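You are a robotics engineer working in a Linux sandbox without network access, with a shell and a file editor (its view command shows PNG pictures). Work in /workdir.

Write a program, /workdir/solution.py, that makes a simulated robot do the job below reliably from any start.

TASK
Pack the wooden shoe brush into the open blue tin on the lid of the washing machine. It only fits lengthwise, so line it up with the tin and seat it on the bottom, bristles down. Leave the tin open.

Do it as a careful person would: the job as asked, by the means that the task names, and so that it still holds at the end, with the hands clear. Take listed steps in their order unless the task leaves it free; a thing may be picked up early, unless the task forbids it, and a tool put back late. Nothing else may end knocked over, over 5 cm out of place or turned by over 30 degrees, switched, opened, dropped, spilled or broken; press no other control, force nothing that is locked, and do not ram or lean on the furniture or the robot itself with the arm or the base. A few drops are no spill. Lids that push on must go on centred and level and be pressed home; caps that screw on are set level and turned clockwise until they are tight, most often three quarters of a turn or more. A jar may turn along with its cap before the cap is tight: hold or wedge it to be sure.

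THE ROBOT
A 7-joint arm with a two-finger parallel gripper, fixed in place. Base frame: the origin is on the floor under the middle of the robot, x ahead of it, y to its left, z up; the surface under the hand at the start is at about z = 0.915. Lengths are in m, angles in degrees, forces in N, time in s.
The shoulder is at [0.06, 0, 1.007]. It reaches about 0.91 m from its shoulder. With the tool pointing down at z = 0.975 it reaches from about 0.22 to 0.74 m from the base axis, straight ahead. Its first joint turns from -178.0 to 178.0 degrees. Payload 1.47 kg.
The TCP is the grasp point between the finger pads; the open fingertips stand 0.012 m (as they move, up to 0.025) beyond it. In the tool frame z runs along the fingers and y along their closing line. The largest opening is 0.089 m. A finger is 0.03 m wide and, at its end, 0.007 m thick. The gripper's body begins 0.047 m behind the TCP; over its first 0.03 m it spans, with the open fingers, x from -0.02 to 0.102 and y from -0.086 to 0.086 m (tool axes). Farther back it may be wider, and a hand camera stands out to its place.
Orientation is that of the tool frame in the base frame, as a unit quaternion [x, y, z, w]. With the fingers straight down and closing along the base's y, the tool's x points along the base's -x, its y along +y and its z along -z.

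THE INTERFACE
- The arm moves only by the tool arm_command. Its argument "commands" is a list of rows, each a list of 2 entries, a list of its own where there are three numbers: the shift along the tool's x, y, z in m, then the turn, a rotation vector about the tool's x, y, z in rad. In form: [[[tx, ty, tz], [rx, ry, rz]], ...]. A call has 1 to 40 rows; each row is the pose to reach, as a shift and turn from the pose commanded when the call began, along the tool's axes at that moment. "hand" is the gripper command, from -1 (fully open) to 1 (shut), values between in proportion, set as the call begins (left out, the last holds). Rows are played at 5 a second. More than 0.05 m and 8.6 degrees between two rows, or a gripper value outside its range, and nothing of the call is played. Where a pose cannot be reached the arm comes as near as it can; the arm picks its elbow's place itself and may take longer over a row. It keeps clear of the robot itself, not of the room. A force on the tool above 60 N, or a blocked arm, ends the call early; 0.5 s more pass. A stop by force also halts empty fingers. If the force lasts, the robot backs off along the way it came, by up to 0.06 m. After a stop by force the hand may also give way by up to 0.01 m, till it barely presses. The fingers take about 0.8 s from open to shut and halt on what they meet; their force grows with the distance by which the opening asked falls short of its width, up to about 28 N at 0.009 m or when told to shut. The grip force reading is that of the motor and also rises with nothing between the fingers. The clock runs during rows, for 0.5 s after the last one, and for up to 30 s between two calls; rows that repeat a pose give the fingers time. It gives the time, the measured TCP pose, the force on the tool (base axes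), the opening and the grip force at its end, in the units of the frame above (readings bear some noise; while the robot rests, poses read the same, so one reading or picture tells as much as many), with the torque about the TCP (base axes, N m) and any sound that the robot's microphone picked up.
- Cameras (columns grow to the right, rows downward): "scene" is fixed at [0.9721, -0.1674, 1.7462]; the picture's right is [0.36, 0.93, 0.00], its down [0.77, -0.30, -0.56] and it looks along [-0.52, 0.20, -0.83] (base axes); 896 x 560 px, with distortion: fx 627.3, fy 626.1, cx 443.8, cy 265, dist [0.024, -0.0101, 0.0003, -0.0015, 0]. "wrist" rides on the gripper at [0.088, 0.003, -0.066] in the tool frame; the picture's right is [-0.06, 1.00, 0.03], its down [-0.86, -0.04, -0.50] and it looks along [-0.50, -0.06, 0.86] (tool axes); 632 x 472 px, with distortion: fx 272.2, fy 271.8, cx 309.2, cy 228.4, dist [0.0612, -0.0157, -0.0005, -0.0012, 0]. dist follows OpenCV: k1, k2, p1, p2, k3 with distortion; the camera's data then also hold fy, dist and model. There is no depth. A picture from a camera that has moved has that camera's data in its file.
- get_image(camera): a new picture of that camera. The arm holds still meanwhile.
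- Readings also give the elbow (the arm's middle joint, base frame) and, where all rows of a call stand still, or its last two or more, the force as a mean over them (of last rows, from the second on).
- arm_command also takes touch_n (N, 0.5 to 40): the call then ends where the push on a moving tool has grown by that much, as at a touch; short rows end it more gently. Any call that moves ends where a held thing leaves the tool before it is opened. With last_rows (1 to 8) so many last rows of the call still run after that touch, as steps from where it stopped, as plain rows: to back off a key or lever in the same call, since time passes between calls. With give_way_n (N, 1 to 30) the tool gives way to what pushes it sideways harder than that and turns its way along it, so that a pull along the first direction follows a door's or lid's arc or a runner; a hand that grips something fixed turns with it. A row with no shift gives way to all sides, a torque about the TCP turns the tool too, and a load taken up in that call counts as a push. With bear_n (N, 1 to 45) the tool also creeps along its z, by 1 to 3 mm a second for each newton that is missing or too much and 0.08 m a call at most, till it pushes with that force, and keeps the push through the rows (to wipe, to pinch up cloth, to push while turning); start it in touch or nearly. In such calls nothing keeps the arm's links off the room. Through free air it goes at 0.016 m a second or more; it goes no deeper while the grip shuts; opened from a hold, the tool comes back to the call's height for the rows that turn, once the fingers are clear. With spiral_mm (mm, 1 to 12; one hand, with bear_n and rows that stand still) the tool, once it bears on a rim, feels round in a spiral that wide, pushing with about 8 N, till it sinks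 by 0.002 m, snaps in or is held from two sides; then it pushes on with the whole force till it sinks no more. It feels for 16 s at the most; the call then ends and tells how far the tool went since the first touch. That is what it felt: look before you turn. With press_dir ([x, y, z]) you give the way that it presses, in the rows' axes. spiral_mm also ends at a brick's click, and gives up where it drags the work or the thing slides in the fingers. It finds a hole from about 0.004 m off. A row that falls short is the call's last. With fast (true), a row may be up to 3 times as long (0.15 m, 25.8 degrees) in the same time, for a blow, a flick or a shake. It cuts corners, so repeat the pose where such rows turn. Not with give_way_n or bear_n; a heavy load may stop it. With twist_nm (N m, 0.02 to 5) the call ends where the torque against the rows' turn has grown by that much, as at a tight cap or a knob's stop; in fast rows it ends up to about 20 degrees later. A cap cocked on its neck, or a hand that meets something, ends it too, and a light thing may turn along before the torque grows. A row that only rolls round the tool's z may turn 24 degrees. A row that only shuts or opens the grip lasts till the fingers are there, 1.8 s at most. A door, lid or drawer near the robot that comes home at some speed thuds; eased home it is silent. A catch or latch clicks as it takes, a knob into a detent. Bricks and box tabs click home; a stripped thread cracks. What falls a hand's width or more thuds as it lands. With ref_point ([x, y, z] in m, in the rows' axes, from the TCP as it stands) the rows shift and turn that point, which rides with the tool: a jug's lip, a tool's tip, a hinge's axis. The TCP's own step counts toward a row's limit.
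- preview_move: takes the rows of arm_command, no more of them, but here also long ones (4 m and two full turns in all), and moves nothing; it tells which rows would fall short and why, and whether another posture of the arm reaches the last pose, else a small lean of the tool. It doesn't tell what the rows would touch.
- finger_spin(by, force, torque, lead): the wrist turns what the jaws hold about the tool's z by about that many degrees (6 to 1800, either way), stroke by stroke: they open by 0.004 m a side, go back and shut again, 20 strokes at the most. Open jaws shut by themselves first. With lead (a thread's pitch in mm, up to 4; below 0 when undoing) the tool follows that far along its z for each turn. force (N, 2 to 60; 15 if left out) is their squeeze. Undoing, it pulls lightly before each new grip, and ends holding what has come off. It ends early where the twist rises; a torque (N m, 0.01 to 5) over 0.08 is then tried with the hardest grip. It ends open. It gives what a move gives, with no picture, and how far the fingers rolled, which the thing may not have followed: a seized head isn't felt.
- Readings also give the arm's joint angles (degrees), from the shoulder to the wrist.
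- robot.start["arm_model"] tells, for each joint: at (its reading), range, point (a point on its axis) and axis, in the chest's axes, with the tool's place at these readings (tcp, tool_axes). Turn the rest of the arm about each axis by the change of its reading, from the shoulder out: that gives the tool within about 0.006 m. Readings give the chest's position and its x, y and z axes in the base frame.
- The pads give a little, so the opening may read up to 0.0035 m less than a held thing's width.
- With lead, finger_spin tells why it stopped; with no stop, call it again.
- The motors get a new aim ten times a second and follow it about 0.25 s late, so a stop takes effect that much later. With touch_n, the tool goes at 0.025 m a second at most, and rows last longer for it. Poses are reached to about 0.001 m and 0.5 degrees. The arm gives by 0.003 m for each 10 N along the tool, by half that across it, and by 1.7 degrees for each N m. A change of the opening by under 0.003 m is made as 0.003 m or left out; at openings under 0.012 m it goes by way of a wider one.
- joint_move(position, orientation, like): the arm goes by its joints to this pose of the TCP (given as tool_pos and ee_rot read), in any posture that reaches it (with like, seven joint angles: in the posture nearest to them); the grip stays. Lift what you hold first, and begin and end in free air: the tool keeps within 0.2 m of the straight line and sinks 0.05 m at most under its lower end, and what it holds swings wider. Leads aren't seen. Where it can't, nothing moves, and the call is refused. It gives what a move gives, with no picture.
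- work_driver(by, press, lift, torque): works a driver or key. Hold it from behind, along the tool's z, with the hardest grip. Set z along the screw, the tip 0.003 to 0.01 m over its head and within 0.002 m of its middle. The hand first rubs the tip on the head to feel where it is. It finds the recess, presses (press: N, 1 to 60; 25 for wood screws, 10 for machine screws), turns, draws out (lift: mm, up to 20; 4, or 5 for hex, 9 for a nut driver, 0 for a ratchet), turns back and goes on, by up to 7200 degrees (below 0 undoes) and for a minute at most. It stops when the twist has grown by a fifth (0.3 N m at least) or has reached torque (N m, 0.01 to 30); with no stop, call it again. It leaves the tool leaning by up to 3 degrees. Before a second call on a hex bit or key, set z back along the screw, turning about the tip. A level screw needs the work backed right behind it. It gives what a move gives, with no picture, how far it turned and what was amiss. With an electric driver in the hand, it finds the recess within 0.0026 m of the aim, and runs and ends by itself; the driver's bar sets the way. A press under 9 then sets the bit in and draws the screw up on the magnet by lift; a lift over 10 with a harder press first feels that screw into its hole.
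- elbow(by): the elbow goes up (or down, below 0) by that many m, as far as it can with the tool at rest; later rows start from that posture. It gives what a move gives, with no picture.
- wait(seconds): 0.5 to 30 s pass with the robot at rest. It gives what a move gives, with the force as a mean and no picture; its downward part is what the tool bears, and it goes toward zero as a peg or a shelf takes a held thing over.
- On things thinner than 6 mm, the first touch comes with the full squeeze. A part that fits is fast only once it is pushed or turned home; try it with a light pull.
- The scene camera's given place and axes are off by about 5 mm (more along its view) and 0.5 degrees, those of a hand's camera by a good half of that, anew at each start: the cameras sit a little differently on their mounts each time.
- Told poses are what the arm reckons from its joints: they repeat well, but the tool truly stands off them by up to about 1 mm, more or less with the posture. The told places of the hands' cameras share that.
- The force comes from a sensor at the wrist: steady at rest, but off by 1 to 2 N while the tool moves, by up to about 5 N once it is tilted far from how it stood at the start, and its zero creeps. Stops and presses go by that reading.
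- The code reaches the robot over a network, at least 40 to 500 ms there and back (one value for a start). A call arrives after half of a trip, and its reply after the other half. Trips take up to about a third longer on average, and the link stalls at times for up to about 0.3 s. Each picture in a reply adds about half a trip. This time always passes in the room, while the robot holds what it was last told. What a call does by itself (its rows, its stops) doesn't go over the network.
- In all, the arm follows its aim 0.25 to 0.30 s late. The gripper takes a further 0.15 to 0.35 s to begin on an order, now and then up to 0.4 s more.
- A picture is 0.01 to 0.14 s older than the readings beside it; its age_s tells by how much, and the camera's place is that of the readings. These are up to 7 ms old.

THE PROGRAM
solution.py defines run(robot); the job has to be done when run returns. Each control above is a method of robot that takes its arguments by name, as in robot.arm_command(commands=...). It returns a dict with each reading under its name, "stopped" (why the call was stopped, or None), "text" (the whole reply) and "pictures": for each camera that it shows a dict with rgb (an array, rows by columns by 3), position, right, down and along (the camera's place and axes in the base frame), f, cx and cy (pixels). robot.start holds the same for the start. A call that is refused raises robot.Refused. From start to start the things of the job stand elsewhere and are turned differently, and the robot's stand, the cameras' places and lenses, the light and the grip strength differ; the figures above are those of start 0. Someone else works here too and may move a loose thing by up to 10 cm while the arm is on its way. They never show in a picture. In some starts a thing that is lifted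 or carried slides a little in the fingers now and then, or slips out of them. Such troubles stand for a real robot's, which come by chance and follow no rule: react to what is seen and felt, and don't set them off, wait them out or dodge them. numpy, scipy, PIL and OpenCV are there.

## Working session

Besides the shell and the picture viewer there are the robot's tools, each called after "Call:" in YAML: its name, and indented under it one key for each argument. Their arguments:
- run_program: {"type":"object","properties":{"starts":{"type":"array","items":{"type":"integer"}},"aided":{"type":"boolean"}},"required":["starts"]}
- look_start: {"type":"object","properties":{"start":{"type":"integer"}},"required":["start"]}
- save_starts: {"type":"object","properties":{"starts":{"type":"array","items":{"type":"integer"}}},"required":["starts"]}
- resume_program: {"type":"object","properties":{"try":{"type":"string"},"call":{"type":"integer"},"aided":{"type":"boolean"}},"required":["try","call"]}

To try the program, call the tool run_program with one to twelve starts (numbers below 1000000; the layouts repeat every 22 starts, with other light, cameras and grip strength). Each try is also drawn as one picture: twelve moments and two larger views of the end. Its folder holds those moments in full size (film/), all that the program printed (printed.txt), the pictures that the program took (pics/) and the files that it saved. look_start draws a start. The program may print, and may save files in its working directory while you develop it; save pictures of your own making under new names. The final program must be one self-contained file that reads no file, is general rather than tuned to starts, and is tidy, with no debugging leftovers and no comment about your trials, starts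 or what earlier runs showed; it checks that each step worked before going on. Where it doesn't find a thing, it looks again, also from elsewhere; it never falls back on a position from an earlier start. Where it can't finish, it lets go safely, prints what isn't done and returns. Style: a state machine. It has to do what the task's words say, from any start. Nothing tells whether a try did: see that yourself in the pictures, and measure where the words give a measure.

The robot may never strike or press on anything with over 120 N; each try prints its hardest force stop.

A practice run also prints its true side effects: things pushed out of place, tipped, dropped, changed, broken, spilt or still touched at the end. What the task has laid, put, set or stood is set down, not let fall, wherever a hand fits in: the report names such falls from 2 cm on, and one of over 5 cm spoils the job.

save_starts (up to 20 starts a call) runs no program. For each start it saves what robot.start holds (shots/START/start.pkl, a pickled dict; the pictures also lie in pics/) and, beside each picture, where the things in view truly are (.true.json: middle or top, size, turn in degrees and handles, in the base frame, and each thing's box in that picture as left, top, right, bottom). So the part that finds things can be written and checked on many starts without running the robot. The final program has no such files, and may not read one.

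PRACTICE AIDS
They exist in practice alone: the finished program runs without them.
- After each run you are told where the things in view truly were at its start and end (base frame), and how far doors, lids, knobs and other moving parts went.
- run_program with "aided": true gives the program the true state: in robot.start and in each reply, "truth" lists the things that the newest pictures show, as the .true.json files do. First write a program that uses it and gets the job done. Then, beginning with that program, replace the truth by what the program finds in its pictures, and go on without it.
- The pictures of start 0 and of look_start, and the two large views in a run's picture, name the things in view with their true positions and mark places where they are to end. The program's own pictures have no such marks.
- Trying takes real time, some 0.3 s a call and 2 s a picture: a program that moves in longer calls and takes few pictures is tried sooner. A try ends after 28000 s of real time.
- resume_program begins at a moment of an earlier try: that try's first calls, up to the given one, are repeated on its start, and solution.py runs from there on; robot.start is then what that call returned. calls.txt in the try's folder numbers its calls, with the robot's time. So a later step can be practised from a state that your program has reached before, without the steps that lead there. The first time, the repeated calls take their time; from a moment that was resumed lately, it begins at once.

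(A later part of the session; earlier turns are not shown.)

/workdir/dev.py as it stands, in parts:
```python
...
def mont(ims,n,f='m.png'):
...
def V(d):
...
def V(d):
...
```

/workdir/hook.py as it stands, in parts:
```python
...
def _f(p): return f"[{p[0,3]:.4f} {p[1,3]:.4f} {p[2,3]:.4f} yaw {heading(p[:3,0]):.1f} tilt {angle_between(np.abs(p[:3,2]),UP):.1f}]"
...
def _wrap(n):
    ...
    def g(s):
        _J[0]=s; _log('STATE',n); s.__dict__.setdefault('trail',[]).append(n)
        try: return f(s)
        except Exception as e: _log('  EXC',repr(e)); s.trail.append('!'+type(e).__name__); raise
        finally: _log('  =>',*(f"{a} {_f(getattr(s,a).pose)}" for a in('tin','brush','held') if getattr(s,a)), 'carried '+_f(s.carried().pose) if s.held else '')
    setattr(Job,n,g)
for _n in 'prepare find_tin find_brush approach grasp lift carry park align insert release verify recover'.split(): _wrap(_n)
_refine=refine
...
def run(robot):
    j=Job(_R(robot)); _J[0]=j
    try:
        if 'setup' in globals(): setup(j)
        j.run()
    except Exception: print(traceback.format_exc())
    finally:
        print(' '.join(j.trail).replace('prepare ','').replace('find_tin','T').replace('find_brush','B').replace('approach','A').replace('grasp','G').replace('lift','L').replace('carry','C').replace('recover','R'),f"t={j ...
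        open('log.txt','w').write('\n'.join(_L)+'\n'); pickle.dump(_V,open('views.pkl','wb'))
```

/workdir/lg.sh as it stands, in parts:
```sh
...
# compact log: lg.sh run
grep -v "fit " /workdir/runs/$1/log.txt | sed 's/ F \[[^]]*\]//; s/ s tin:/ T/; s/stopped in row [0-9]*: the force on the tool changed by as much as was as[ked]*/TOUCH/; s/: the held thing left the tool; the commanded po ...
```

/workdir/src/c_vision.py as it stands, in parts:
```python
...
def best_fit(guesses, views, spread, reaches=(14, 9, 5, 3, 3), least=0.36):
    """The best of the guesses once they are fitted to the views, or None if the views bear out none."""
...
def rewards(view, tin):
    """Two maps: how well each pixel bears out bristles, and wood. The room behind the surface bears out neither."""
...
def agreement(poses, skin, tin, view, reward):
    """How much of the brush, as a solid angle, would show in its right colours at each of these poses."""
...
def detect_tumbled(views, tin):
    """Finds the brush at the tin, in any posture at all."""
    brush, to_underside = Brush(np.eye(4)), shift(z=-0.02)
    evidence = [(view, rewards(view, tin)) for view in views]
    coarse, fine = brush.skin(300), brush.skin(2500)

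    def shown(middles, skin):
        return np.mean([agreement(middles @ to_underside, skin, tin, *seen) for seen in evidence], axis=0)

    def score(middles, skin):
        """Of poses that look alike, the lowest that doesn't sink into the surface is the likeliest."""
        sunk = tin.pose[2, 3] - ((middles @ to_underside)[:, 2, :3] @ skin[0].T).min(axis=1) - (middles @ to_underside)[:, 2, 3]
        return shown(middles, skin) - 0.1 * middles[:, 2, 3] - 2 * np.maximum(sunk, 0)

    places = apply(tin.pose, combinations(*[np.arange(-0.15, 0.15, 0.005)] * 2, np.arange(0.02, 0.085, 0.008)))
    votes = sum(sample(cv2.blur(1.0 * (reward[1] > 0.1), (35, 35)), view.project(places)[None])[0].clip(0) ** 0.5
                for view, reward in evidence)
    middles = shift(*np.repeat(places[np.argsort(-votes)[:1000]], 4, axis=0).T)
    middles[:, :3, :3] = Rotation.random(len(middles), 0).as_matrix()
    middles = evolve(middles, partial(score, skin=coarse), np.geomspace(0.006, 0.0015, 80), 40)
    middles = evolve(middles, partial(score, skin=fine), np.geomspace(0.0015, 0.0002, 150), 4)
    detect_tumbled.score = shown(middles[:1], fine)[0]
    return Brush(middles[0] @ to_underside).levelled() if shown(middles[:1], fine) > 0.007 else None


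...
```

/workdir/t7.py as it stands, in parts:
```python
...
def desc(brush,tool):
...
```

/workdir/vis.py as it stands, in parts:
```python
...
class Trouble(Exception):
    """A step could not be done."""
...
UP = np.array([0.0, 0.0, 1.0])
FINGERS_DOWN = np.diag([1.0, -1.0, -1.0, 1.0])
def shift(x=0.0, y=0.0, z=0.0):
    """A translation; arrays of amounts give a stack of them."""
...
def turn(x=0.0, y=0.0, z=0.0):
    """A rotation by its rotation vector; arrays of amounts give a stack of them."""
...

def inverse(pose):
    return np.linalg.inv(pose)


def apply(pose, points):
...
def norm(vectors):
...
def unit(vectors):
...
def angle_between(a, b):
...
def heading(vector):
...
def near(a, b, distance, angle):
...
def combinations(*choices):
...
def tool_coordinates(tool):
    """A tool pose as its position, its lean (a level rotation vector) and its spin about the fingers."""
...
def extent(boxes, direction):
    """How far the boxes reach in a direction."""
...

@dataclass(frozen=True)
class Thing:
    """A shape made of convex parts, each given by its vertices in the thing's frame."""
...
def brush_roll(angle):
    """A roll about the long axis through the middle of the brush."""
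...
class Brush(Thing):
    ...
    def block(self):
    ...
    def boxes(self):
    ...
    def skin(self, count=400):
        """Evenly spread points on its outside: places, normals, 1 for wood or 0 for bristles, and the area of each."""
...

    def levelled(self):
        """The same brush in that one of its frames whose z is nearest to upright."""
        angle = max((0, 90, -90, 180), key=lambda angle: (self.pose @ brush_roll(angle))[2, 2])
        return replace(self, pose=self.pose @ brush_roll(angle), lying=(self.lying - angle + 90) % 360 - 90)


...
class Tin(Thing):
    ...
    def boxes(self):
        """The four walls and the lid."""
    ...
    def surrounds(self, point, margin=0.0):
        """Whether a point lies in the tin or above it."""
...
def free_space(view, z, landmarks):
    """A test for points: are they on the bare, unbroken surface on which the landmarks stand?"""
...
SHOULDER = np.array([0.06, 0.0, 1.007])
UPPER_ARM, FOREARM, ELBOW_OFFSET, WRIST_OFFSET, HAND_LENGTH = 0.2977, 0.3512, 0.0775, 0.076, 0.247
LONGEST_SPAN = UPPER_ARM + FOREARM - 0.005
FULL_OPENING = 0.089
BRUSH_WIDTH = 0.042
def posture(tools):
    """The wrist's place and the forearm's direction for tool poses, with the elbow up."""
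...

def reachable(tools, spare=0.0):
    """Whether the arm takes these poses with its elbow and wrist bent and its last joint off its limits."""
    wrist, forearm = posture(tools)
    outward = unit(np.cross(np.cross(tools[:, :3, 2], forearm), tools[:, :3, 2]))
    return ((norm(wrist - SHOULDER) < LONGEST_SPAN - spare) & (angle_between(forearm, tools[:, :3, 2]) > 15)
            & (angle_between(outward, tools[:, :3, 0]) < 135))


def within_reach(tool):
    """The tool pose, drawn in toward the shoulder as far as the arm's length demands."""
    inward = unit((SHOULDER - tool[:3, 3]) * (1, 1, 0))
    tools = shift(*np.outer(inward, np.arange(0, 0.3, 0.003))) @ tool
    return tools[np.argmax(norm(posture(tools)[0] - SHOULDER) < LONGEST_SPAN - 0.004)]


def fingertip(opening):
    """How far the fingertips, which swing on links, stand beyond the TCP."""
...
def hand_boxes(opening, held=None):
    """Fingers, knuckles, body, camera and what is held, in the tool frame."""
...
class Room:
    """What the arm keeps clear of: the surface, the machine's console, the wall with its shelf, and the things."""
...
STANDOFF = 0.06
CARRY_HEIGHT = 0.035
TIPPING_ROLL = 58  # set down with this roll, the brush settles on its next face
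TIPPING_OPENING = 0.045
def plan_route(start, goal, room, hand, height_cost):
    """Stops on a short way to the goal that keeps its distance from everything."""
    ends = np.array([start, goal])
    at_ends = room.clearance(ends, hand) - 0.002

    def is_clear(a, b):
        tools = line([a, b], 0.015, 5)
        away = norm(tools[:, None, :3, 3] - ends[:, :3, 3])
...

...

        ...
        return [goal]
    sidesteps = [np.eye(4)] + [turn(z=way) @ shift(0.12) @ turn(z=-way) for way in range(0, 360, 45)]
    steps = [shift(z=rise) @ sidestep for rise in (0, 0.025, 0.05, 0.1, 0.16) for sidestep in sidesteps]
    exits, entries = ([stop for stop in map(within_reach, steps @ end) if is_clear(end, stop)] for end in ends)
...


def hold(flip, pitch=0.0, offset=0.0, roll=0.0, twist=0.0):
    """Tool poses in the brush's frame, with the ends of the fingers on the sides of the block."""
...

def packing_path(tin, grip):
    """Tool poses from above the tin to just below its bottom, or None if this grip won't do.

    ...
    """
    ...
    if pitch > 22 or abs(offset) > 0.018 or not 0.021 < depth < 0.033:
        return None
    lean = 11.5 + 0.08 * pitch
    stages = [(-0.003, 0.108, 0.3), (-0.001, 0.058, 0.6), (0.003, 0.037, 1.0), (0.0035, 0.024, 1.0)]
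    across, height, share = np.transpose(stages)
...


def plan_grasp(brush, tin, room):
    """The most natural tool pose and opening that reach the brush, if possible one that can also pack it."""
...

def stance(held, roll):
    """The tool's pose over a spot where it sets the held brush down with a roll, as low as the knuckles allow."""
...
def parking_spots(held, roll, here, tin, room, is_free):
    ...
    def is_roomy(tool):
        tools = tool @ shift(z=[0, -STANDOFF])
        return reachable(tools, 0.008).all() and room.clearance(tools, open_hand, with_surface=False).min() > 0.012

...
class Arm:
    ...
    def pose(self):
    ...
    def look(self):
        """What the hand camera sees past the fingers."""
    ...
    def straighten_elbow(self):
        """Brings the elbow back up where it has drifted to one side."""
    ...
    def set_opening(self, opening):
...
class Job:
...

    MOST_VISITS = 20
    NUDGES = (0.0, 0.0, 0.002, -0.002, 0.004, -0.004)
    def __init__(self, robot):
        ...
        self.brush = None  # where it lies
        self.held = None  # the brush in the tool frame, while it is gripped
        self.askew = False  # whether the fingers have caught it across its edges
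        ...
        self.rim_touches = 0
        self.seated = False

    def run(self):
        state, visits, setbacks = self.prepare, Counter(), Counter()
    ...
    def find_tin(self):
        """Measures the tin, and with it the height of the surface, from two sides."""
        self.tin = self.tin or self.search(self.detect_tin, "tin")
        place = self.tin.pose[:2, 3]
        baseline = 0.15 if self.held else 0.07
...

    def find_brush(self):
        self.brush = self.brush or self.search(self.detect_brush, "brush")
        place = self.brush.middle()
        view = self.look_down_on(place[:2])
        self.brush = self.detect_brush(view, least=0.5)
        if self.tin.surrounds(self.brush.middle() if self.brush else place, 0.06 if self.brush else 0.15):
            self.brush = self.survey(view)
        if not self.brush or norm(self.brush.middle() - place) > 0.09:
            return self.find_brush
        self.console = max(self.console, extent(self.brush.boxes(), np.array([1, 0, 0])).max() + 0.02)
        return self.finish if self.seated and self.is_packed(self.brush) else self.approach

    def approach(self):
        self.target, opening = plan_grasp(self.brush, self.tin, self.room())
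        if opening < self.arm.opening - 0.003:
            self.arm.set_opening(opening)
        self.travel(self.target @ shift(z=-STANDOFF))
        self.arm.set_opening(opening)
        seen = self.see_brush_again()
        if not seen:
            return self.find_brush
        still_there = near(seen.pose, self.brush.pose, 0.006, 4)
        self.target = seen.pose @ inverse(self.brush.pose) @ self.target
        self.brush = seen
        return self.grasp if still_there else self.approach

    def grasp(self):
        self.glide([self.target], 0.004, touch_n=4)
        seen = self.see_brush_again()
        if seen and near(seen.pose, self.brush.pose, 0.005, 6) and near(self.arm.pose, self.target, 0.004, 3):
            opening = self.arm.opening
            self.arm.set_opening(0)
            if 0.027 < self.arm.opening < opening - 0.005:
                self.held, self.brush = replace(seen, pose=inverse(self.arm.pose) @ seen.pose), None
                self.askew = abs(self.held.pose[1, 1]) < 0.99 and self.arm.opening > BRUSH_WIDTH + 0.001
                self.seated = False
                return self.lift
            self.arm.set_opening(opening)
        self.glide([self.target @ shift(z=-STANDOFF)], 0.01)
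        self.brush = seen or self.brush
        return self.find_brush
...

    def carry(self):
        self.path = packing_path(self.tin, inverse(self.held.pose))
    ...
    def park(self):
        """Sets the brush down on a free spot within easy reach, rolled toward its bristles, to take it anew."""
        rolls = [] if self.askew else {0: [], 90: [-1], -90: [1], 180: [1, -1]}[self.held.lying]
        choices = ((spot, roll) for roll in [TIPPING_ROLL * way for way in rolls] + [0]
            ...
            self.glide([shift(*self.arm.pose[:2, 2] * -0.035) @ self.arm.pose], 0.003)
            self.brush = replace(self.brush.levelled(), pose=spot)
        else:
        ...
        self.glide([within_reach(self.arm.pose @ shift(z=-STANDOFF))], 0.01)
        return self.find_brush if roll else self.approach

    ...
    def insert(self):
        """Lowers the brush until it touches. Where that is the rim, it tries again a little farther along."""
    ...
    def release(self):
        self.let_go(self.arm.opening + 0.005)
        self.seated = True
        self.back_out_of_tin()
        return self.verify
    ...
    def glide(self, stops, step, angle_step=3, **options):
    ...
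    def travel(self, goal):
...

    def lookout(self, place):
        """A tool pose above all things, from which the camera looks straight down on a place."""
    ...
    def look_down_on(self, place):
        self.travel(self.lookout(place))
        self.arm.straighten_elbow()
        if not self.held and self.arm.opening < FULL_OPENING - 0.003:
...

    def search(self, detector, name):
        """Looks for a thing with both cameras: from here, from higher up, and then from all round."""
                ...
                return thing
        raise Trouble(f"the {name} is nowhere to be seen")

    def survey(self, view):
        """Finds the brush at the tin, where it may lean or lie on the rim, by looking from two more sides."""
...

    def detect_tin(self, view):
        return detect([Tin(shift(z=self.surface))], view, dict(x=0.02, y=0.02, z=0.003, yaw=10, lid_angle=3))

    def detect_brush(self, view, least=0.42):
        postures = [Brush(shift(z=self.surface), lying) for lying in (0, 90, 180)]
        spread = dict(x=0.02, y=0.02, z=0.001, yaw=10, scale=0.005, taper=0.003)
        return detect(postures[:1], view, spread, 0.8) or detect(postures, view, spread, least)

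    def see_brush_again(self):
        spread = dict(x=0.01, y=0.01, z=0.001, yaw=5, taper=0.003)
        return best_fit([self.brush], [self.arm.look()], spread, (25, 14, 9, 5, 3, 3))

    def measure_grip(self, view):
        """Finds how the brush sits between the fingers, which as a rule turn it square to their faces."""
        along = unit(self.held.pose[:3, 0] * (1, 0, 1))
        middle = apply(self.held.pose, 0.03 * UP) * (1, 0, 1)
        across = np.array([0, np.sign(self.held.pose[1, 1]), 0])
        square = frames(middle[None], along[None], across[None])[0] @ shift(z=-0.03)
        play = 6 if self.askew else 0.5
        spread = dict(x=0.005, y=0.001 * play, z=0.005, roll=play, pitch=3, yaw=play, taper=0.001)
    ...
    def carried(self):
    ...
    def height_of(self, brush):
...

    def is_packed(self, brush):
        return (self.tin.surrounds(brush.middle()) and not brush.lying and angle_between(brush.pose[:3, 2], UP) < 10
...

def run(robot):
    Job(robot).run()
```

```bash
cd /workdir && cat > ed.py <<'E'
class F:
    def __init__(s,n): s.n='/workdir/'+n; s.s=open(s.n).read()
    def rep(s,a,b):
        assert s.s.count(a)==1,(s.s.count(a),a)
        s.s=s.s.replace(a,b); s.w(); return s
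    def between(s,a,b,new):
        i=s.s.index(a); j=s.s.index(b,i) if b else len(s.s); s.s=s.s[:i]+new+s.s[j:]; s.w(); return s
    def w(s): open(s.n,'w').write(s.s)
G=lambda:F('src/a_geometry.py'); M=lambda:F('src/b_models.py'); C=lambda:F('src/c_vision.py'); P=lambda:F('src/d_planning.py'); J=lambda:F('src/e_job.py')
E
python - <<'E'
from ed import *
M().between('    def levelled','@dataclass(frozen=True)\nclass Tin','''    def framings(self):
        """The same brush with each of its four long faces taken as the underside, the most upright frame first."""
        same = [replace(self, pose=self.pose @ brush_roll(angle), lying=(self.lying - angle + 90) % 360 - 90)
                for angle in (0, 90, -90, 180)]
        return sorted(same, key=lambda brush: -brush.pose[2, 2])


''')
C().rep('.levelled()','.framings()[0]')
G().rep('''def inverse(pose)''','''def sidestep(way, distance):
    """A level translation with a heading."""
    return turn(z=way) @ shift(distance) @ turn(z=-way)


def inverse(pose)''')
p=P()
p.between('def reachable','def within_reach','''def reachable(tools, spare=0.0, bend=15):
    """Whether the arm takes these poses with its elbow and wrist bent and its last joint off its limits."""
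    wrist, forearm = posture(tools)
    span = norm(wrist - SHOULDER)
    outward = unit(np.cross(np.cross(tools[:, :3, 2], forearm), tools[:, :3, 2]))
    return ((span > SHORTEST_SPAN + spare) & (span < LONGEST_SPAN - spare)
            & (angle_between(forearm, tools[:, :3, 2]) > bend) & (angle_between(outward, tools[:, :3, 0]) < 135))


''')
p.rep('LONGEST_SPAN = UPPER_ARM + FOREARM - 0.005','SHORTEST_SPAN, LONGEST_SPAN = 0.22, UPPER_ARM + FOREARM - 0.005')
p.rep('[np.eye(4)] + [turn(z=way) @ shift(0.12) @ turn(z=-way) for way in range(0, 360, 45)]','[np.eye(4), *sidestep(np.arange(0, 360, 45), 0.12)]').rep('shift(z=rise) @ sidestep for rise in (0, 0.025, 0.05, 0.1, 0.16) for sidestep in sidesteps','shift(z=rise) @ aside for rise in (0, 0.025, 0.05, 0.1, 0.16) for aside in sidesteps')
p.between('def packing_path','    stages =','''def is_handy(grip):
    """Whether a grip, the tool's pose in the brush's frame, is from above, near the middle and not too deep."""
    offset, _, depth = apply(grip, fingertip(BRUSH_WIDTH) * UP)
    return angle_between(grip[:3, 2], -UP) < 22 and abs(offset) < 0.018 and 0.021 < depth < 0.033


def packing_path(tin, grip):
    """Tool poses from above the tin to just below its bottom, or None if this grip won't do.

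    On the way in, the hand leans more and more away from the lid, which its knuckle would otherwise meet.
    """
    if not is_handy(grip):
        return None
    lean = 11.5 + 0.08 * angle_between(grip[:3, 2], -UP)
''')
p.rep('(0.0035, 0.024, 1.0)','(SEAT, 0.024, 1.0)').rep('TIPPING_ROLL = 58','SEAT = 0.0035  # so far off the middle of the tin, toward the hinge, the fingers have room beside the brush\nTIPPING_ROLL = 58')
p.between('def plan_grasp','def stance','''def grasp_options(brush, tin):
    """Reachable tool poses on the brush from which it can be laid flat, each with a cost."""
    options = combinations((0, 180), range(-60, 61, 5), (-0.036, -0.024, -0.012, 0, 0.012, 0.024, 0.036),
                           range(-18, 19, 6), range(-40, 41, 10))
    tools = brush.pose @ hold(*options.T)
    usable = angle_between(tools[:, :3, 2], -UP) < 55
    usable[usable] = reachable(tools[usable], 0.004) & reachable(tools[usable] @ shift(z=-STANDOFF), 0.002)
    options, tools = options[usable], tools[usable]
    farther, hand = replace(tin, pose=shift(0.008) @ tin.pose), hand_boxes(BRUSH_WIDTH)

    @lru_cache(maxsize=None)
    def detour(*key):
        if extent(hold(*key) @ hand, -UP).max() > -0.004:
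            return np.inf
        return 4 * (packing_path(farther, hold(*key)) is None) + abs(brush.lying) / 30

    costs = norm(options[:, 1:] / (25, 0.025, 10, 18)) ** 2 + 0.3 * (1 - tools[:, 0, 0])
    return [(cost + detour(*option[:3]), brush, tool) for cost, option, tool in zip(costs, options, tools)]


def plan_grasp(brush, tin, room):
    """The most natural grasp that is clear: the brush in the frame that it is taken by, tool pose and opening."""
    options = [option for framed in brush.framings() for option in grasp_options(framed, tin)]
    way_in = shift(z=np.linspace(-STANDOFF, 0, 3))
    hands = {opening: hand_boxes(opening) for opening in (FULL_OPENING, 0.066, 0.054, 0.048)}
    best, best_cost = None, np.inf
    for own_cost, framed, tool in sorted(options, key=lambda option: option[0])[:3000]:
        for opening, hand in hands.items():
            cost = own_cost + 30 * (FULL_OPENING - opening)
            if cost < best_cost:
                clearance = room.clearance(tool @ way_in, hand).min()
                cost += (max(0.01 - clearance, 0) / 0.004) ** 2
                if clearance > -0.001 and cost < best_cost:
                    best, best_cost = (framed, tool, opening), cost
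    return best


def plan_drag(brush, tin, room, is_free):
    """A pose of the shut fingers on top of the brush, and a slide that takes it to where it can be grasped."""
    middle, place = brush.middle(), tin.pose[:3, 3]
    if tin.surrounds(middle):
        skew = (heading(tin.pose[:3, 0]) - heading(brush.pose[:3, 0]) + 90) % 180 - 90
        slides = [shift(*(place + SEAT * tin.pose[:3, 1])[:2]) @ turn(z=skew) @ shift(*-middle[:2])]
    else:
        way = heading(middle - place if tin.surrounds(middle, 0.1) else SHOULDER - middle)
        slides = sorted(sidestep(way + np.array([0, 40, -40, 80, -80]), 0.04),
                        key=lambda slide: not is_free(apply(slide @ slide, middle[None]))[0])
    top = shift(*apply(brush.pose, brush.block().mean(axis=0))[:2], extent(brush.boxes(), UP).max())
    options = combinations((0, 0.02, -0.02, 0.04, -0.04), (0, 0.005, -0.005, 0.01, -0.01), range(0, 360, 30), range(-60, 61, 5))
    along, across, spin, lean = options[np.argsort(norm(options / (0.01, 0.005, np.inf, 20)))].T
    tools = (top @ turn(z=heading(brush.pose[:3, 0])) @ shift(along, across) @ turn(z=spin) @ turn(x=lean)
             @ FINGERS_DOWN @ shift(z=-fingertip(0)))
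    hand = hand_boxes(0)
    for slide, tool in itertools.product(slides, tools[reachable(tools, 0.004)]):
        stops = np.array([shift(z=CARRY_HEIGHT) @ tool, tool, slide @ tool])
        if reachable(stops).all() and room.clearance(stops, hand).min() > 0.002:
            return tool, slide
    raise Trouble("the brush lies where the hand cannot get at it")


''')
p.rep('reachable(tools, 0.008).all() and','reachable(tools, 0.008, bend=35).all() and')
j=J()
j.rep('MOST_VISITS = 20','MOST_VISITS = 30').rep('''        self.seated = False

    def run''','''
    def run''').rep('''        self.held = None  # the''','''        self.tumbled = False  # whether it lies in, on or against the tin
        self.held = None  # the''')
j.between('    def find_brush','    def carry','''    def find_brush(self):
        """Looks down on the brush. Where none is seen lying free, it may have tumbled at the tin."""
        self.brush = self.brush or self.search(self.detect_brush)
        if not self.brush:
            return self.survey
        place = self.brush.middle()
        self.brush, self.tumbled = self.detect_brush(self.look_down_on(place[:2])), False
        if self.tin.surrounds(self.brush.middle(), 0.06) if self.brush else self.tin.surrounds(place, 0.12):
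            return self.survey
        if not self.brush or norm((self.brush.middle() - place)[:2]) > 0.09:
            return self.find_brush
        self.console = max(self.console, extent(self.brush.boxes(), np.array([1, 0, 0])).max() + 0.02)
        return self.approach

    def survey(self):
        """Looks at the tin from three sides for a brush that lies in it, on it or against it."""
        views = [self.look_down_on(self.tin.pose[:2, 3] - (0.03, 0), slant) for slant in (-32, 0, 32)]
        self.tin = best_fit([self.tin], views, dict(x=0.01, y=0.01, z=0.001, yaw=4))
        if not self.tin:
            return self.find_tin
        self.brush, self.tumbled = detect_tumbled(views, self.tin), True
        if not self.brush:
            raise Trouble("the brush is nowhere to be seen")
        return self.verify if self.is_packed(self.brush, tilt=22) else self.approach

    def approach(self):
        plan = plan_grasp(self.brush, self.tin, self.room())
        if not plan:
            return self.drag
        self.brush, self.target, opening = plan
        if opening < self.arm.opening - 0.003:
            self.arm.set_opening(opening)
        self.travel(self.target @ shift(z=-STANDOFF))
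        self.arm.set_opening(opening)
        seen = self.see_brush_again()
        if not seen:
            return self.find_brush
        still_there = near(seen.pose, self.brush.pose, 0.006, 4)
        self.target = seen.pose @ inverse(self.brush.pose) @ self.target
        self.brush = seen
        return self.grasp if still_there else self.approach

    def drag(self):
        """Slides a brush that cannot be grasped under the fingertips to where it can."""
        tool, slide = plan_drag(self.brush, self.tin, Room(self.surface, self.console, [self.tin]), self.is_free)
        self.arm.set_opening(0)
        self.travel(shift(z=CARRY_HEIGHT) @ tool)
        if not self.glide([shift(z=-0.012) @ tool], 0.002, touch_n=2) and near(self.arm.pose, tool, 0.012, 3):
            self.glide([slide @ self.arm.pose], 0.002, bear_n=3, press_dir=(-self.arm.pose[2, :3]).tolist())
            self.brush = replace(self.brush, pose=slide @ self.brush.pose)
        self.glide([within_reach(shift(z=STANDOFF) @ self.arm.pose)], 0.008)
        return self.find_brush

    def grasp(self):
        self.glide([self.target], 0.004, touch_n=4)
        seen = self.see_brush_again()
        if seen and near(seen.pose, self.brush.pose, 0.005, 6) and near(self.arm.pose, self.target, 0.004, 3):
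            opening = self.arm.opening
            self.arm.set_opening(0)
            if 0.027 < self.arm.opening < opening - 0.002:
                self.held, self.brush = replace(seen, pose=inverse(self.arm.pose) @ seen.pose), None
                self.askew = abs(self.held.pose[1, 1]) < 0.99 and self.arm.opening > BRUSH_WIDTH + 0.001
                return self.lift
            self.arm.set_opening(opening)
        self.glide([self.target @ shift(z=-STANDOFF)], 0.01)
        self.brush = seen or self.brush
        return self.find_brush

    def lift(self):
        rise = CARRY_HEIGHT
        if self.tin.surrounds(self.carried().middle()):
            rise = max(self.tin.rim + 0.025 - self.height_of(self.carried()), rise)
        self.glide([within_reach(shift(z=rise) @ self.arm.pose)], 0.008)
        return self.carry if self.measure_grip(self.arm.look()) else self.park

''')
j.rep('rolls = [] if self.askew else {0: [], 90: [-1], -90: [1], 180: [1, -1]}[self.held.lying]','''can_tip = is_handy(inverse(self.held.pose)) and not self.askew
        rolls = {0: [], 90: [-1], -90: [1], 180: [1, -1]}[self.held.lying] if can_tip else []''')
j.rep('self.brush.levelled()','self.brush.framings()[0]').rep('''        self.seated = True
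''','').rep('return self.find_brush if roll else self.approach','return self.find_brush')
j.rep('''        self.tin = self.tin or self.search(self.detect_tin, "tin")
''','''        self.tin = self.tin or self.search(self.detect_tin)
        if not self.tin:
            raise Trouble("the tin is nowhere to be seen")
''').rep('def search(self, detector, name)','def search(self, detector)').rep('''        raise Trouble(f"the {name} is nowhere to be seen")
''','''        return None
''')
j.between('    def survey(self, view)','    def detect_tin','')
j.between('    def lookout','        self.arm.straighten_elbow()','''    def lookout(self, place, slant=0):
        """A tool pose above all things, from which the camera looks down on a place, straight or from one side."""
        outward = np.array([place[0], max(place[1], -0.32)]) - SHOULDER[:2]
        height = 0.21 if self.held or slant else 0.17
        return (shift(*SHOULDER[:2], self.surface + 0.04) @ turn(z=heading(outward)) @ turn(x=slant)
                @ shift(np.clip(norm(outward) - 0.06, 0.38, 0.71), 0, height) @ turn(y=-30) @ FINGERS_DOWN)

    def look_down_on(self, place, slant=0):
        hand = hand_boxes(FULL_OPENING, self.held)
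        while abs(slant) > 3 and self.room().clearance(self.lookout(place, slant)[None], hand) < 0.025:
            slant *= 0.8
        self.travel(self.lookout(place, slant))
''')
j.rep('def detect_brush(self, view, least=0.42)','def detect_brush(self, view)').rep('spread, least)','spread, 0.45)')
j.between('    def see_brush_again','    def measure_grip','''    def see_brush_again(self):
        """Measures the brush anew from near by. Of a tumbled one too little may show for that."""
        view = self.arm.look()
        if self.tumbled:
            body = self.brush.pose @ brush_roll(self.brush.lying)
            shown = agreement(body[None], Brush(np.eye(4)).skin(300), self.tin, view, rewards(view, self.tin))
            return self.brush if shown > -0.02 else None
        spread = dict(x=0.01, y=0.01, z=0.001, roll=8 if abs(self.brush.lying) == 90 else 0.1, yaw=5, taper=0.003)
        return best_fit([self.brush], [view], spread, (25, 14, 9, 5, 3, 3))

''')
j.between('    def is_packed','def run(robot)','''    def is_packed(self, brush, tilt=10):
        upright = not brush.lying and angle_between(brush.pose[:3, 2], UP) < tilt
        return upright and self.tin.surrounds(brush.middle()) and brush.pose[2, 3] < self.surface + self.tin.floor + 0.009


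''')
h=F('hook.py'); h.rep("find_brush approach grasp","find_brush survey approach drag grasp").rep(".replace('recover','R')",".replace('recover','R').replace('survey','S')")
h.rep('''f"{a} {_f(getattr(s,a).pose)}" for''','''f"{a} {_f(getattr(s,a).pose)} {getattr(getattr(s,a),'lying','')}" for''')
E
./build.sh hook.py; python - <<'E'
import sys; sys.path.insert(0,'/workdir')
from dev import *
from vis import *
from t7 import desc
import time
for r,n0 in (('010_start10',28),('010_start16',28),('010_start20',27),('011_start9',29)):
    D=views(r); ns=[n for n in D if n>n0 and D[n]['cam']=='wrist'][2:5]
    vs=[V(D[n]) for n in ns]; tin=D[ns[-1]]['tin']; b=detect_tumbled(vs,tin); t0=time.time()
    room=Room(tin.pose[2,3],.9,[tin,b]); p=plan_grasp(b,tin,room)
    if p: print(r,p[0].lying,desc(p[0],p[1]),p[2],'tilt',angle_between(p[1][:3,2],-UP).round(),room.clearance(p[1][None],hand_boxes(p[2])),f'{time.time()-t0:.1f}s')
    else:
        t,s=plan_drag(b,tin,Room(tin.pose[2,3],.9,[tin]),None); print(r,'drag',tool_coordinates(inverse(tin.pose)@t).round(3),f'{time.time()-t0:.1f}s')
E
```

```text
010_start10 -90 pitch  -35 roll   -6 twist   10 off  -12 spin   10 0.089 tilt 43.0 [0.011] 0.4s
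010_start16 0 pitch   20 roll    0 twist   -0 off   -0 spin   11 0.089 tilt 33.0 [0.009] 0.2s
010_start20 0 pitch   35 roll   -6 twist   -0 off   24 spin   53 0.054 tilt 54.0 [0.005] 1.0s
011_start9 drag [ 0.002  0.024  0.074 19.986 -0.746 -2.139] 8.2s
```

Call:
resume_program:
  try: "011_start9"
  call: 36
  aided: true

```text
start 9: the program ran to its end; ended at 909 s after 518 calls; force stops 0; side effects: none; picture: runs/013_start9/film.png
truly, at the start (base frame, m): shoe brush middle [0.515, -0.053, 0.951], turned 117.0 degrees; laces tin top [0.572, -0.228, 0.933], turned -44.0 degrees; lint bin lid middle [0.212, -0.521, 1.197], turned to -0.0 degrees (shut 0.0, open 88.0)
truly, at the end (base frame, m): shoe brush middle [0.601, -0.041, 0.952], turned 150.0 degrees; laces tin top [0.573, -0.227, 0.933], turned -44.0 degrees; laces tin lid middle [0.617, -0.182, 1.038], turned to 110.0 degrees (shut 0.0, open 110.0); laces tin middle [0.573, -0.227, 0.961], turned -44.0 degrees; washer lid middle [0.708, -0.136, 0.925], turned to -0.0 degrees (shut 0.0, open 100.0); open polish tin middle [0.703, -0.235, 0.938], turned -2.0 degrees
truly, parts that move: lint bin lid turns from 0 (shut) to 88 (open) degrees: -0 at the start, -0 to -0 on the way, -0 at the end; laces tin lid turns from 0 (shut) to 110 (open) degrees: 110 at the start, 110 to 110 on the way, 110 at the end; washer lid turns from 0 (shut) to 100 (open) degrees: -0 at the start, -0 to -0 on the way, -0 at the end
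Not done: the brush is not known to be seated in the tin, because the step 'approach' keeps failing.
T B S A drag B S A G L C park B A G L C park B A G L C park B A G L C park B A G L C park B A G L !Slipped R T B S A G L !Slipped R T B A A G L park !Slipped R T B A G L !Slipped R T B A G L park !Slipped R T B A G L C park B A G L C park B A G L C park B A G L !Slipped R T B A G L C park B A G L C park B A G L !Slipped R T B A G L C park B A G L C park B A G L !Slipped R T B B S A G L C park B A A G L C park B A A G L C park B A A G L !Slipped R T B S A G L C park B t=909
```

Call:
resume_program:
  try: "010_start10"
  call: 35
  aided: true

```text
start 10: the program ran to its end; ended at 1182 s after 577 calls; force stops 0; side effects: tin was pushed out of place; picture: runs/014_start10/film.png
truly, at the start (base frame, m): shoe brush middle [0.619, -0.037, 0.946], turned 133.0 degrees; laces tin top [0.617, -0.235, 0.928], turned 106.0 degrees
truly, at the end (base frame, m): shoe brush middle [0.619, 0.08, 0.947], turned -31.0 degrees; laces tin top [0.645, -0.118, 0.928], turned 139.0 degrees; laces tin lid middle [0.605, -0.164, 1.033], turned to 108.6 degrees (shut 0.0, open 110.0); laces tin middle [0.645, -0.118, 0.956], turned 139.0 degrees; washer lid middle [0.694, -0.055, 0.92], turned to -0.0 degrees (shut 0.0, open 100.0); open polish tin middle [0.825, -0.148, 0.933], turned 3.0 degrees
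truly, parts that move: laces tin lid turns from 0 (shut) to 110 (open) degrees: 110 at the start, 74 to 110 on the way, 108.6 at the end; washer lid turns from 0 (shut) to 100 (open) degrees: -0 at the start, -0 to -0 on the way, -0 at the end; lint bin lid turns from 0 (shut) to 88 (open) degrees: -0 at the start, -0 to -0 on the way, -0 at the end; washer cycle dial turns from 0 (shut) to 275 (open) degrees: 0 at the start, 0 to 0 on the way, 0 at the end; washer load size knob turns from 0 (shut) to 120 (open) degrees: 60 at the start, 60 to 60 on the way, 60 at the end; washer start button slides from 0 (shut) to 4 (open) mm: -0 at the start, -0 to -0 on the way, -0 at the end; washer temperature knob turns from 0 (shut) to 120 (open) degrees: 0 at the start, 0 to 0 on the way, 0 at the end
Not done: the brush is not known to be seated in the tin, because the step 'park' keeps failing.
T B S A G L park !Trouble R T T C park B A G L C park B A G L C park B A G L C park B A G L C park B A G L C park B A G L C park B A G L C park B A G L C park B A G L C park B A G L C park B A G L C park B A G L C park B A G L C park B A G L C park B A G L C park B A G L C park B A G L C park B A G L C park B A G L C park B A G L C park B A G L C park B A G L C park B A G L C park B A G L C park B A G L C park B A G L C park B A G L C park B A G L C park B A G L C park t=1182
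```

```bash
cd /workdir && cat > lg.sh <<'E'
#!/bin/bash
# compact log: lg.sh run
grep -v "fit " /workdir/runs/$1/log.txt | sed 's/ F \[[^]]*\]//; s/ s tin:/ T/; s/  *brush:/ B/; s/stopped in row [0-9]*: the force on the tool changed by as much as was as[ked]*/TOUCH/; s/: the held thing left the tool; the commanded pose is/ SLIP/; s/yaw /y/; s/tilt /t/' | grep -v " pic \|=>" | if [ -n "$2" ]; then cat; else sed 's/ j \[[^]]*\]//'; fi | tr -d ",'" | sed 's/^ *//; s/STATE //' | cut -c1-200
E
./lg.sh 014_start10 | sed -n '/^survey/,$p' | head -62; echo; ./lg.sh 013_start9 | sed -n '/^drag/,$p' | head -34 | sed 's/ T\[.*//'
```

```text
survey
32 t129 7r  [0.5769 -0.1065 1.1422 y-7.0 t43.2] w 0.0889 B[0.601 -0.213] z0.926 y-43.0 t136 T[0.616 -0.233] z0.926 y107.0 t0
34 t131 5r  [0.5319 -0.2080 1.1350 y-23.9 t29.6] w 0.0889 B[0.601 -0.213] z0.926 y-43.0 t136 T[0.616 -0.233] z0.926 y107.0 t0
35 t132 0r  [0.5318 -0.2087 1.1348 y-24.0 t29.6] w 0.0889 B[0.601 -0.213] z0.926 y-43.0 t136 T[0.616 -0.233] z0.926 y107.0 t0
37 t134 2r  [0.5154 -0.2424 1.1711 y-29.5 t31.5] w 0.0889 B[0.601 -0.213] z0.926 y-43.0 t136 T[0.616 -0.233] z0.926 y107.0 t0
38 t135 0r  [0.5154 -0.2423 1.1711 y-29.5 t31.5] w 0.0889 B[0.601 -0.213] z0.926 y-43.0 t136 T[0.616 -0.233] z0.926 y107.0 t0
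approach
40 t143 11r  [0.6302 -0.1562 1.0467 y2.7 t44.7] w 0.0889 B[0.601 -0.213] z0.926 y-43.0 t136 T[0.616 -0.233] z0.926 y107.0 t0
41 t145 2r {hand: -1.0} [0.6306 -0.1551 1.0470 y2.7 t44.7] w 0.0889 B[0.601 -0.213] z0.926 y-43.0 t136 T[0.616 -0.233] z0.926 y107.0 t0
grasp
43 t150 16r {touch_n: 4} [0.6080 -0.1907 1.0028 y3.2 t44.6] w 0.0884 B[0.601 -0.213] z0.926 y-43.0 t136 T[0.616 -0.233] z0.926 y107.0 t0
45 t156 2r {hand: 1.0} [0.6087 -0.1905 1.0036 y3.3 t44.7] w 0.0532 B[0.598 -0.218] z0.927 y-43.0 t129 T[0.615 -0.242] z0.926 y105.0 t0
lift
46 t160 12r  [0.6085 -0.1914 1.0911 y3.5 t44.2] w 0.0504 B[0.596 -0.219] z1.014 y-46.0 t130 T[0.606 -0.244] z1.006 y95.0 t6
park
48 t162 6r  [0.6110 -0.0922 1.0906 y3.5 t44.3] w 0.0504 B[0.599 -0.12] z1.014 y-46.0 t130 T[0.609 -0.145] z1.006 y95.0 t6
49 t166 12r  [0.6203 -0.0797 1.0298 y43.6 t33.7] w 0.044 B[0.632 -0.083] z0.929 y32.0 t110 T[0.652 -0.092] z0.925 y143.0 t6
50 t167 2r {hand: 1.0} [0.6208 -0.0802 1.0299 y43.6 t34.0] w 0.044 B[0.632 -0.083] z0.93 y32.0 t111 T[0.653 -0.092] z0.925 y143.0 t6
EXC Trouble(the arm was held up on its way)
recover
51 t169 5r {touch_n: 8} [0.6205 -0.0748 1.0324 y43.9 t35.2] w 0.044 B[0.632 -0.076] z0.933 y34.0 t110 T[0.655 -0.086] z0.926 y144.0 t8
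52 t170 2r {hand: 1.0} [0.6205 -0.0745 1.0323 y43.9 t35.2] w 0.044 B[0.632 -0.076] z0.933 y34.0 t110 T[0.655 -0.086] z0.926 y144.0 t8
find_tin
53 t172 2r  [0.6210 -0.0725 1.0556 y43.9 t35.6] w 0.044 B[0.633 -0.074] z0.956 y34.0 t110 T[0.656 -0.082] z0.926 y146.0 t0
54 t176 15r  [0.5657 -0.2906 1.1757 y-29.6 t30.3] w 0.044 B[0.568 -0.297] z1.074 y-30.0 t103 T[0.643 -0.119] z0.926 y139.0 t0
55 t176 1r  [0.5639 -0.2893 1.1745 y-29.6 t29.8] w 0.044 B[0.566 -0.296] z1.073 y-30.0 t102 T[0.643 -0.119] z0.926 y139.0 t0
57 t180 13r  [0.5574 -0.0736 1.1758 y-8.4 t30.3] w 0.044 B[0.562 -0.078] z1.074 y-9.0 t102 T[0.643 -0.119] z0.926 y139.0 t0
find_tin
63 t188 18r  [0.4487 0.2210 1.1762 y29.5 t29.9] w 0.044 B[0.455 0.22] z1.074 y30.0 t102
66 t193 13r  [0.4391 -0.0004 1.1740 y0.0 t30.1] w 0.044 B[0.444 -0.005] z1.072 y0.0 t102 T[0.643 -0.119] z0.926 y139.0 t0
69 t198 13r  [0.4480 -0.2204 1.1744 y-30.0 t29.9] w 0.044 B[0.45 -0.226] z1.073 y-30.0 t102 T[0.643 -0.119] z0.926 y139.0 t0
72 t206 30r  [0.7302 0.2279 1.1754 y18.7 t29.9] w 0.044 B[0.736 0.225] z1.074 y18.0 t102 T[0.643 -0.119] z0.926 y139.0 t0
74 t213 29r  [0.5939 -0.2665 1.1727 y-26.4 t30.1] w 0.044 B[0.596 -0.273] z1.071 y-27.0 t102 T[0.645 -0.118] z0.926 y139.0 t0
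76 t218 16r  [0.5856 0.0070 1.1757 y0.8 t29.9] w 0.044 B[0.591 0.003] z1.074 y1.0 t102 T[0.645 -0.118] z0.926 y139.0 t0
carry
park
78 t222 11r  [0.5817 0.0905 1.0071 y-15.8 t36.0] w 0.0436 B[0.592 0.077] z0.92 y-26.0 t108 T[0.645 -0.118] z0.926 y139.0 t0
80 t228 22r {touch_n: 3} [0.5924 0.0807 0.9827 y-24.4 t33.7] w 0.0407 TOUCH B[0.612 0.071] z0.927 y-26.0 t88 T[0.645 -0.118] z0.926 y139.0 t0
81 t229 2r {hand: 1.0} [0.5928 0.0809 0.9834 y-24.4 t33.8] w 0.0407 B[0.613 0.071] z0.927 y-26.0 t88 T[0.645 -0.118] z0.926 y139.0 t0
82 t231 2r {hand: -0.48} [0.5928 0.0808 0.9834 y-24.4 t33.8] w 0.066 B[0.614 0.069] z0.926 y-26.0 t90 T[0.645 -0.118] z0.926 y139.0 t0
83 t233 7r  [0.5629 0.0944 1.0338 y-24.4 t33.8] w 0.066 B[0.614 0.069] z0.926 y-26.0 t90 T[0.645 -0.118] z0.926 y139.0 t0
find_brush
84 t235 6r  [0.5398 0.0710 1.1347 y8.6 t30.3] w 0.066 B[0.614 0.069] z0.926 y-26.0 t90 T[0.645 -0.118] z0.926 y139.0 t0
85 t237 2r {hand: -1.0} [0.5393 0.0707 1.1354 y8.7 t30.2] w 0.0889 B[0.614 0.069] z0.926 y-26.0 t90 T[0.645 -0.118] z0.926 y139.0 t0
approach
87 t242 7r  [0.6142 0.0712 1.0335 y-25.9 t0.2] w 0.0889 B[0.614 0.069] z0.926 y-26.0 t90 T[0.645 -0.118] z0.926 y139.0 t0
88 t243 2r {hand: -1.0} [0.6133 0.0717 1.0330 y-25.8 t0.2] w 0.0889 B[0.614 0.069] z0.926 y-26.0 t90 T[0.645 -0.118] z0.926 y139.0 t0
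grasp
90 t247 15r {touch_n: 4} [0.6147 0.0718 0.9737 y-25.5 t1.3] w 0.0889 B[0.614 0.069] z0.926 y-26.0 t90 T[0.645 -0.118] z0.926 y139.0 t0
92 t251 2r {hand: 1.0} [0.6149 0.0716 0.9744 y-25.5 t1.3] w 0.04 B[0.614 0.07] z0.926 y-26.0 t90 T[0.645 -0.118] z0.926 y139.0 t0
lift
93 t252 5r  [0.6152 0.0717 1.0094 y-25.5 t1.3] w 0.04 B[0.615 0.071] z0.961 y-26.0 t90 T[0.645 -0.118] z0.926 y139.0 t0
carry
park
95 t254 1r  [0.6193 0.0785 1.0093 y-30.0 t0.2] w 0.04 B[0.619 0.078] z0.96 y-30.0 t89 T[0.645 -0.118] z0.926 y139.0 t0
97 t260 25r {touch_n: 3} [0.6202 0.0795 0.9746 y-30.5 t0.1] w 0.04 TOUCH B[0.62 0.079] z0.925 y-31.0 t89 T[0.645 -0.118] z0.926 y139.0 t0
98 t261 2r {hand: 1.0} [0.6202 0.0795 0.9746 y-30.5 t0.1] w 0.04 B[0.62 0.079] z0.925 y-31.0 t89 T[0.645 -0.118] z0.926 y139.0 t0
99 t263 2r {hand: -0.48} [0.6202 0.0795 0.9746 y-30.5 t0.1] w 0.0664 B[0.62 0.079] z0.926 y-31.0 t90 T[0.645 -0.118] z0.926 y139.0 t0
100 t265 6r  [0.6200 0.0795 1.0347 y-30.5 t0.0] w 0.0664 B[0.62 0.079] z0.926 y-31.0 t90 T[0.645 -0.118] z0.926 y139.0 t0
find_brush
101 t267 7r  [0.5602 0.0714 1.1341 y8.5 t30.0] w 0.0664 B[0.62 0.079] z0.926 y-31.0 t90 T[0.645 -0.118] z0.926 y139.0 t0
102 t269 2r {hand: -1.0} [0.5605 0.0716 1.1347 y8.5 t30.0] w 0.0889 B[0.62 0.079] z0.926 y-31.0 t90 T[0.645 -0.118] z0.926 y139.0 t0

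drag
20 t83 2r {hand: 1.0} [0.4702 -0.2361 1.1756 y-31.3 t31.4] w 0.0 B[0.587 -0.215] z0.935 y133.0 t90
21 t85 7r  [0.5904 -0.2119 1.0396 y-45.7 t9.9] w 0.0 B[0.587 -0.215] z0.935 y133.0 t90
22 t90 24r {touch_n: 2} [0.5891 -0.2110 1.0020 y-45.7 t10.2] w 0.0 TOUCH B[0.588 -0.213] z0.935 y133.0 t91
23 t92 9r  [0.5761 -0.2219 1.0018 y-44.0 t10.0] w 0.0 B[0.579 -0.22] z0.931 y135.0 t77
24 t95 8r  [0.5755 -0.2219 1.0594 y-43.9 t9.8] w 0.0 B[0.579 -0.22] z0.931 y135.0 t77
find_brush
25 t96 5r  [0.5184 -0.2003 1.1387 y-24.0 t30.0] w 0.0 B[0.579 -0.22] z0.931 y135.0 t77
26 t97 0r  [0.5184 -0.2003 1.1388 y-24.0 t30.0] w 0.0 B[0.579 -0.22] z0.931 y135.0 t77
27 t99 2r {hand: -1.0} [0.5184 -0.2003 1.1387 y-24.0 t30.0] w 0.0888 B[0.579 -0.22] z0.931 y135.0 t77
survey
29 t103 5r  [0.5347 -0.1022 1.1478 y-8.2 t42.6] w 0.0888 B[0.579 -0.22] z0.931 y135.0 t77
31 t105 5r  [0.4866 -0.2015 1.1389 y-25.3 t30.1] w 0.0888 B[0.579 -0.22] z0.931 y135.0 t77
32 t106 0r  [0.4860 -0.2011 1.1396 y-25.4 t30.3] w 0.0888 B[0.579 -0.22] z0.931 y135.0 t77
34 t108 2r  [0.4672 -0.2446 1.1736 y-32.8 t32.3] w 0.0888 B[0.579 -0.22] z0.931 y135.0 t77
35 t109 0r  [0.4665 -0.2453 1.1726 y-32.8 t32.3] w 0.0888 B[0.579 -0.22] z0.931 y135.0 t77
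approach
37 t121 2r {hand: -0.08} [0.4664 -0.2453 1.1728 y-32.8 t32.3] w 0.0485 B[0.579 -0.22] z0.931 y135.0 t77
38 t124 6r  [0.5625 -0.2371 1.0418 y-44.6 t14.2] w 0.0485 B[0.579 -0.22] z0.931 y135.0 t77
39 t125 2r {hand: -0.08} [0.5623 -0.2370 1.0421 y-44.6 t14.1] w 0.0485 B[0.579 -0.22] z0.931 y135.0 t77
grasp
41 t129 16r {touch_n: 4} [0.5723 -0.2261 0.9830 y-44.5 t13.7] w 0.0485 B[0.579 -0.221] z0.931 y135.0 t77
43 t131 2r {hand: 1.0} [0.5723 -0.2263 0.9834 y-44.6 t13.7] w 0.04 B[0.577 -0.222] z0.931 y136.0 t78
lift
44 t134 11r  [0.5713 -0.2262 1.0645 y-44.5 t13.7] w 0.04 B[0.576 -0.222] z1.012 y136.0 t78
carry
park
46 t137 7r  [0.4864 -0.1413 1.0888 y-44.5 t13.7] w 0.04 B[0.491 -0.137] z1.036 y136.0 t78
47 t140 11r  [0.4954 0.0445 1.0375 y-30.4 t2.3] w 0.04 B[0.495 0.045] z0.976 y150.0 t89
48 t142 7r  [0.5789 -0.0408 1.0109 y-30.4 t2.6] w 0.04 B[0.578 -0.04] z0.949 y150.0 t89
50 t146 19r {touch_n: 3} [0.5795 -0.0389 0.9898 y-30.0 t0.2] w 0.04 TOUCH B[0.58 -0.039] z0.93 y150.0 t90
51 t147 2r {hand: 1.0} [0.5797 -0.0389 0.9899 y-30.0 t0.2] w 0.04 B[0.58 -0.039] z0.93 y150.0 t90
52 t149 2r {hand: -0.48} [0.5797 -0.0389 0.9898 y-30.0 t0.2] w 0.0659 B[0.58 -0.039] z0.931 y150.0 t90
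53 t151 6r  [0.5790 -0.0388 1.0501 y-30.0 t0.3] w 0.0659 B[0.58 -0.039] z0.931 y150.0 t90
```

```bash
cd /workdir && python - <<'E'
from dev import *
import vis as S
from vis import *
ims=[]
for r in ('013_start9','014_start10','010_start10','010_start12'):
    D=views(r); d=[d for d in D.values() if d['held'] and d['tin']][3]; sc=V(D[2]); tin=d['tin']
    f=free_space(sc,.925,[tin.pose[:3,3]])
    g=combinations(np.arange(.35,1,.004),np.arange(-.45,.35,.004),[0]); m=f(g).reshape(163,-1)
    ims.append(cv2.resize(m.astype(np.uint8)*200+30,None,fx=1.5,fy=1.5))
    held=Brush(inverse(hold(0)),90)
    x,y,yaw=combinations([.5,.6,.7],[0],range(0,360,30)).T
    t=shift(x,y,.925)@turn(z=yaw)@stance(held,-58)
print(reachable(t,.008,35).reshape(3,-1)*1); print(reachable(t@shift(z=-.06),.008,35).reshape(3,-1)*1)
print((Room(.925,.9,[]).clearance(t,hand_boxes(.089),False)*1e3).round().reshape(3,-1))
mont(ims,4)
E
```

```text
Traceback (most recent call last):
  File "<stdin>", line 6, in <module>
IndexError: list index out of range
```

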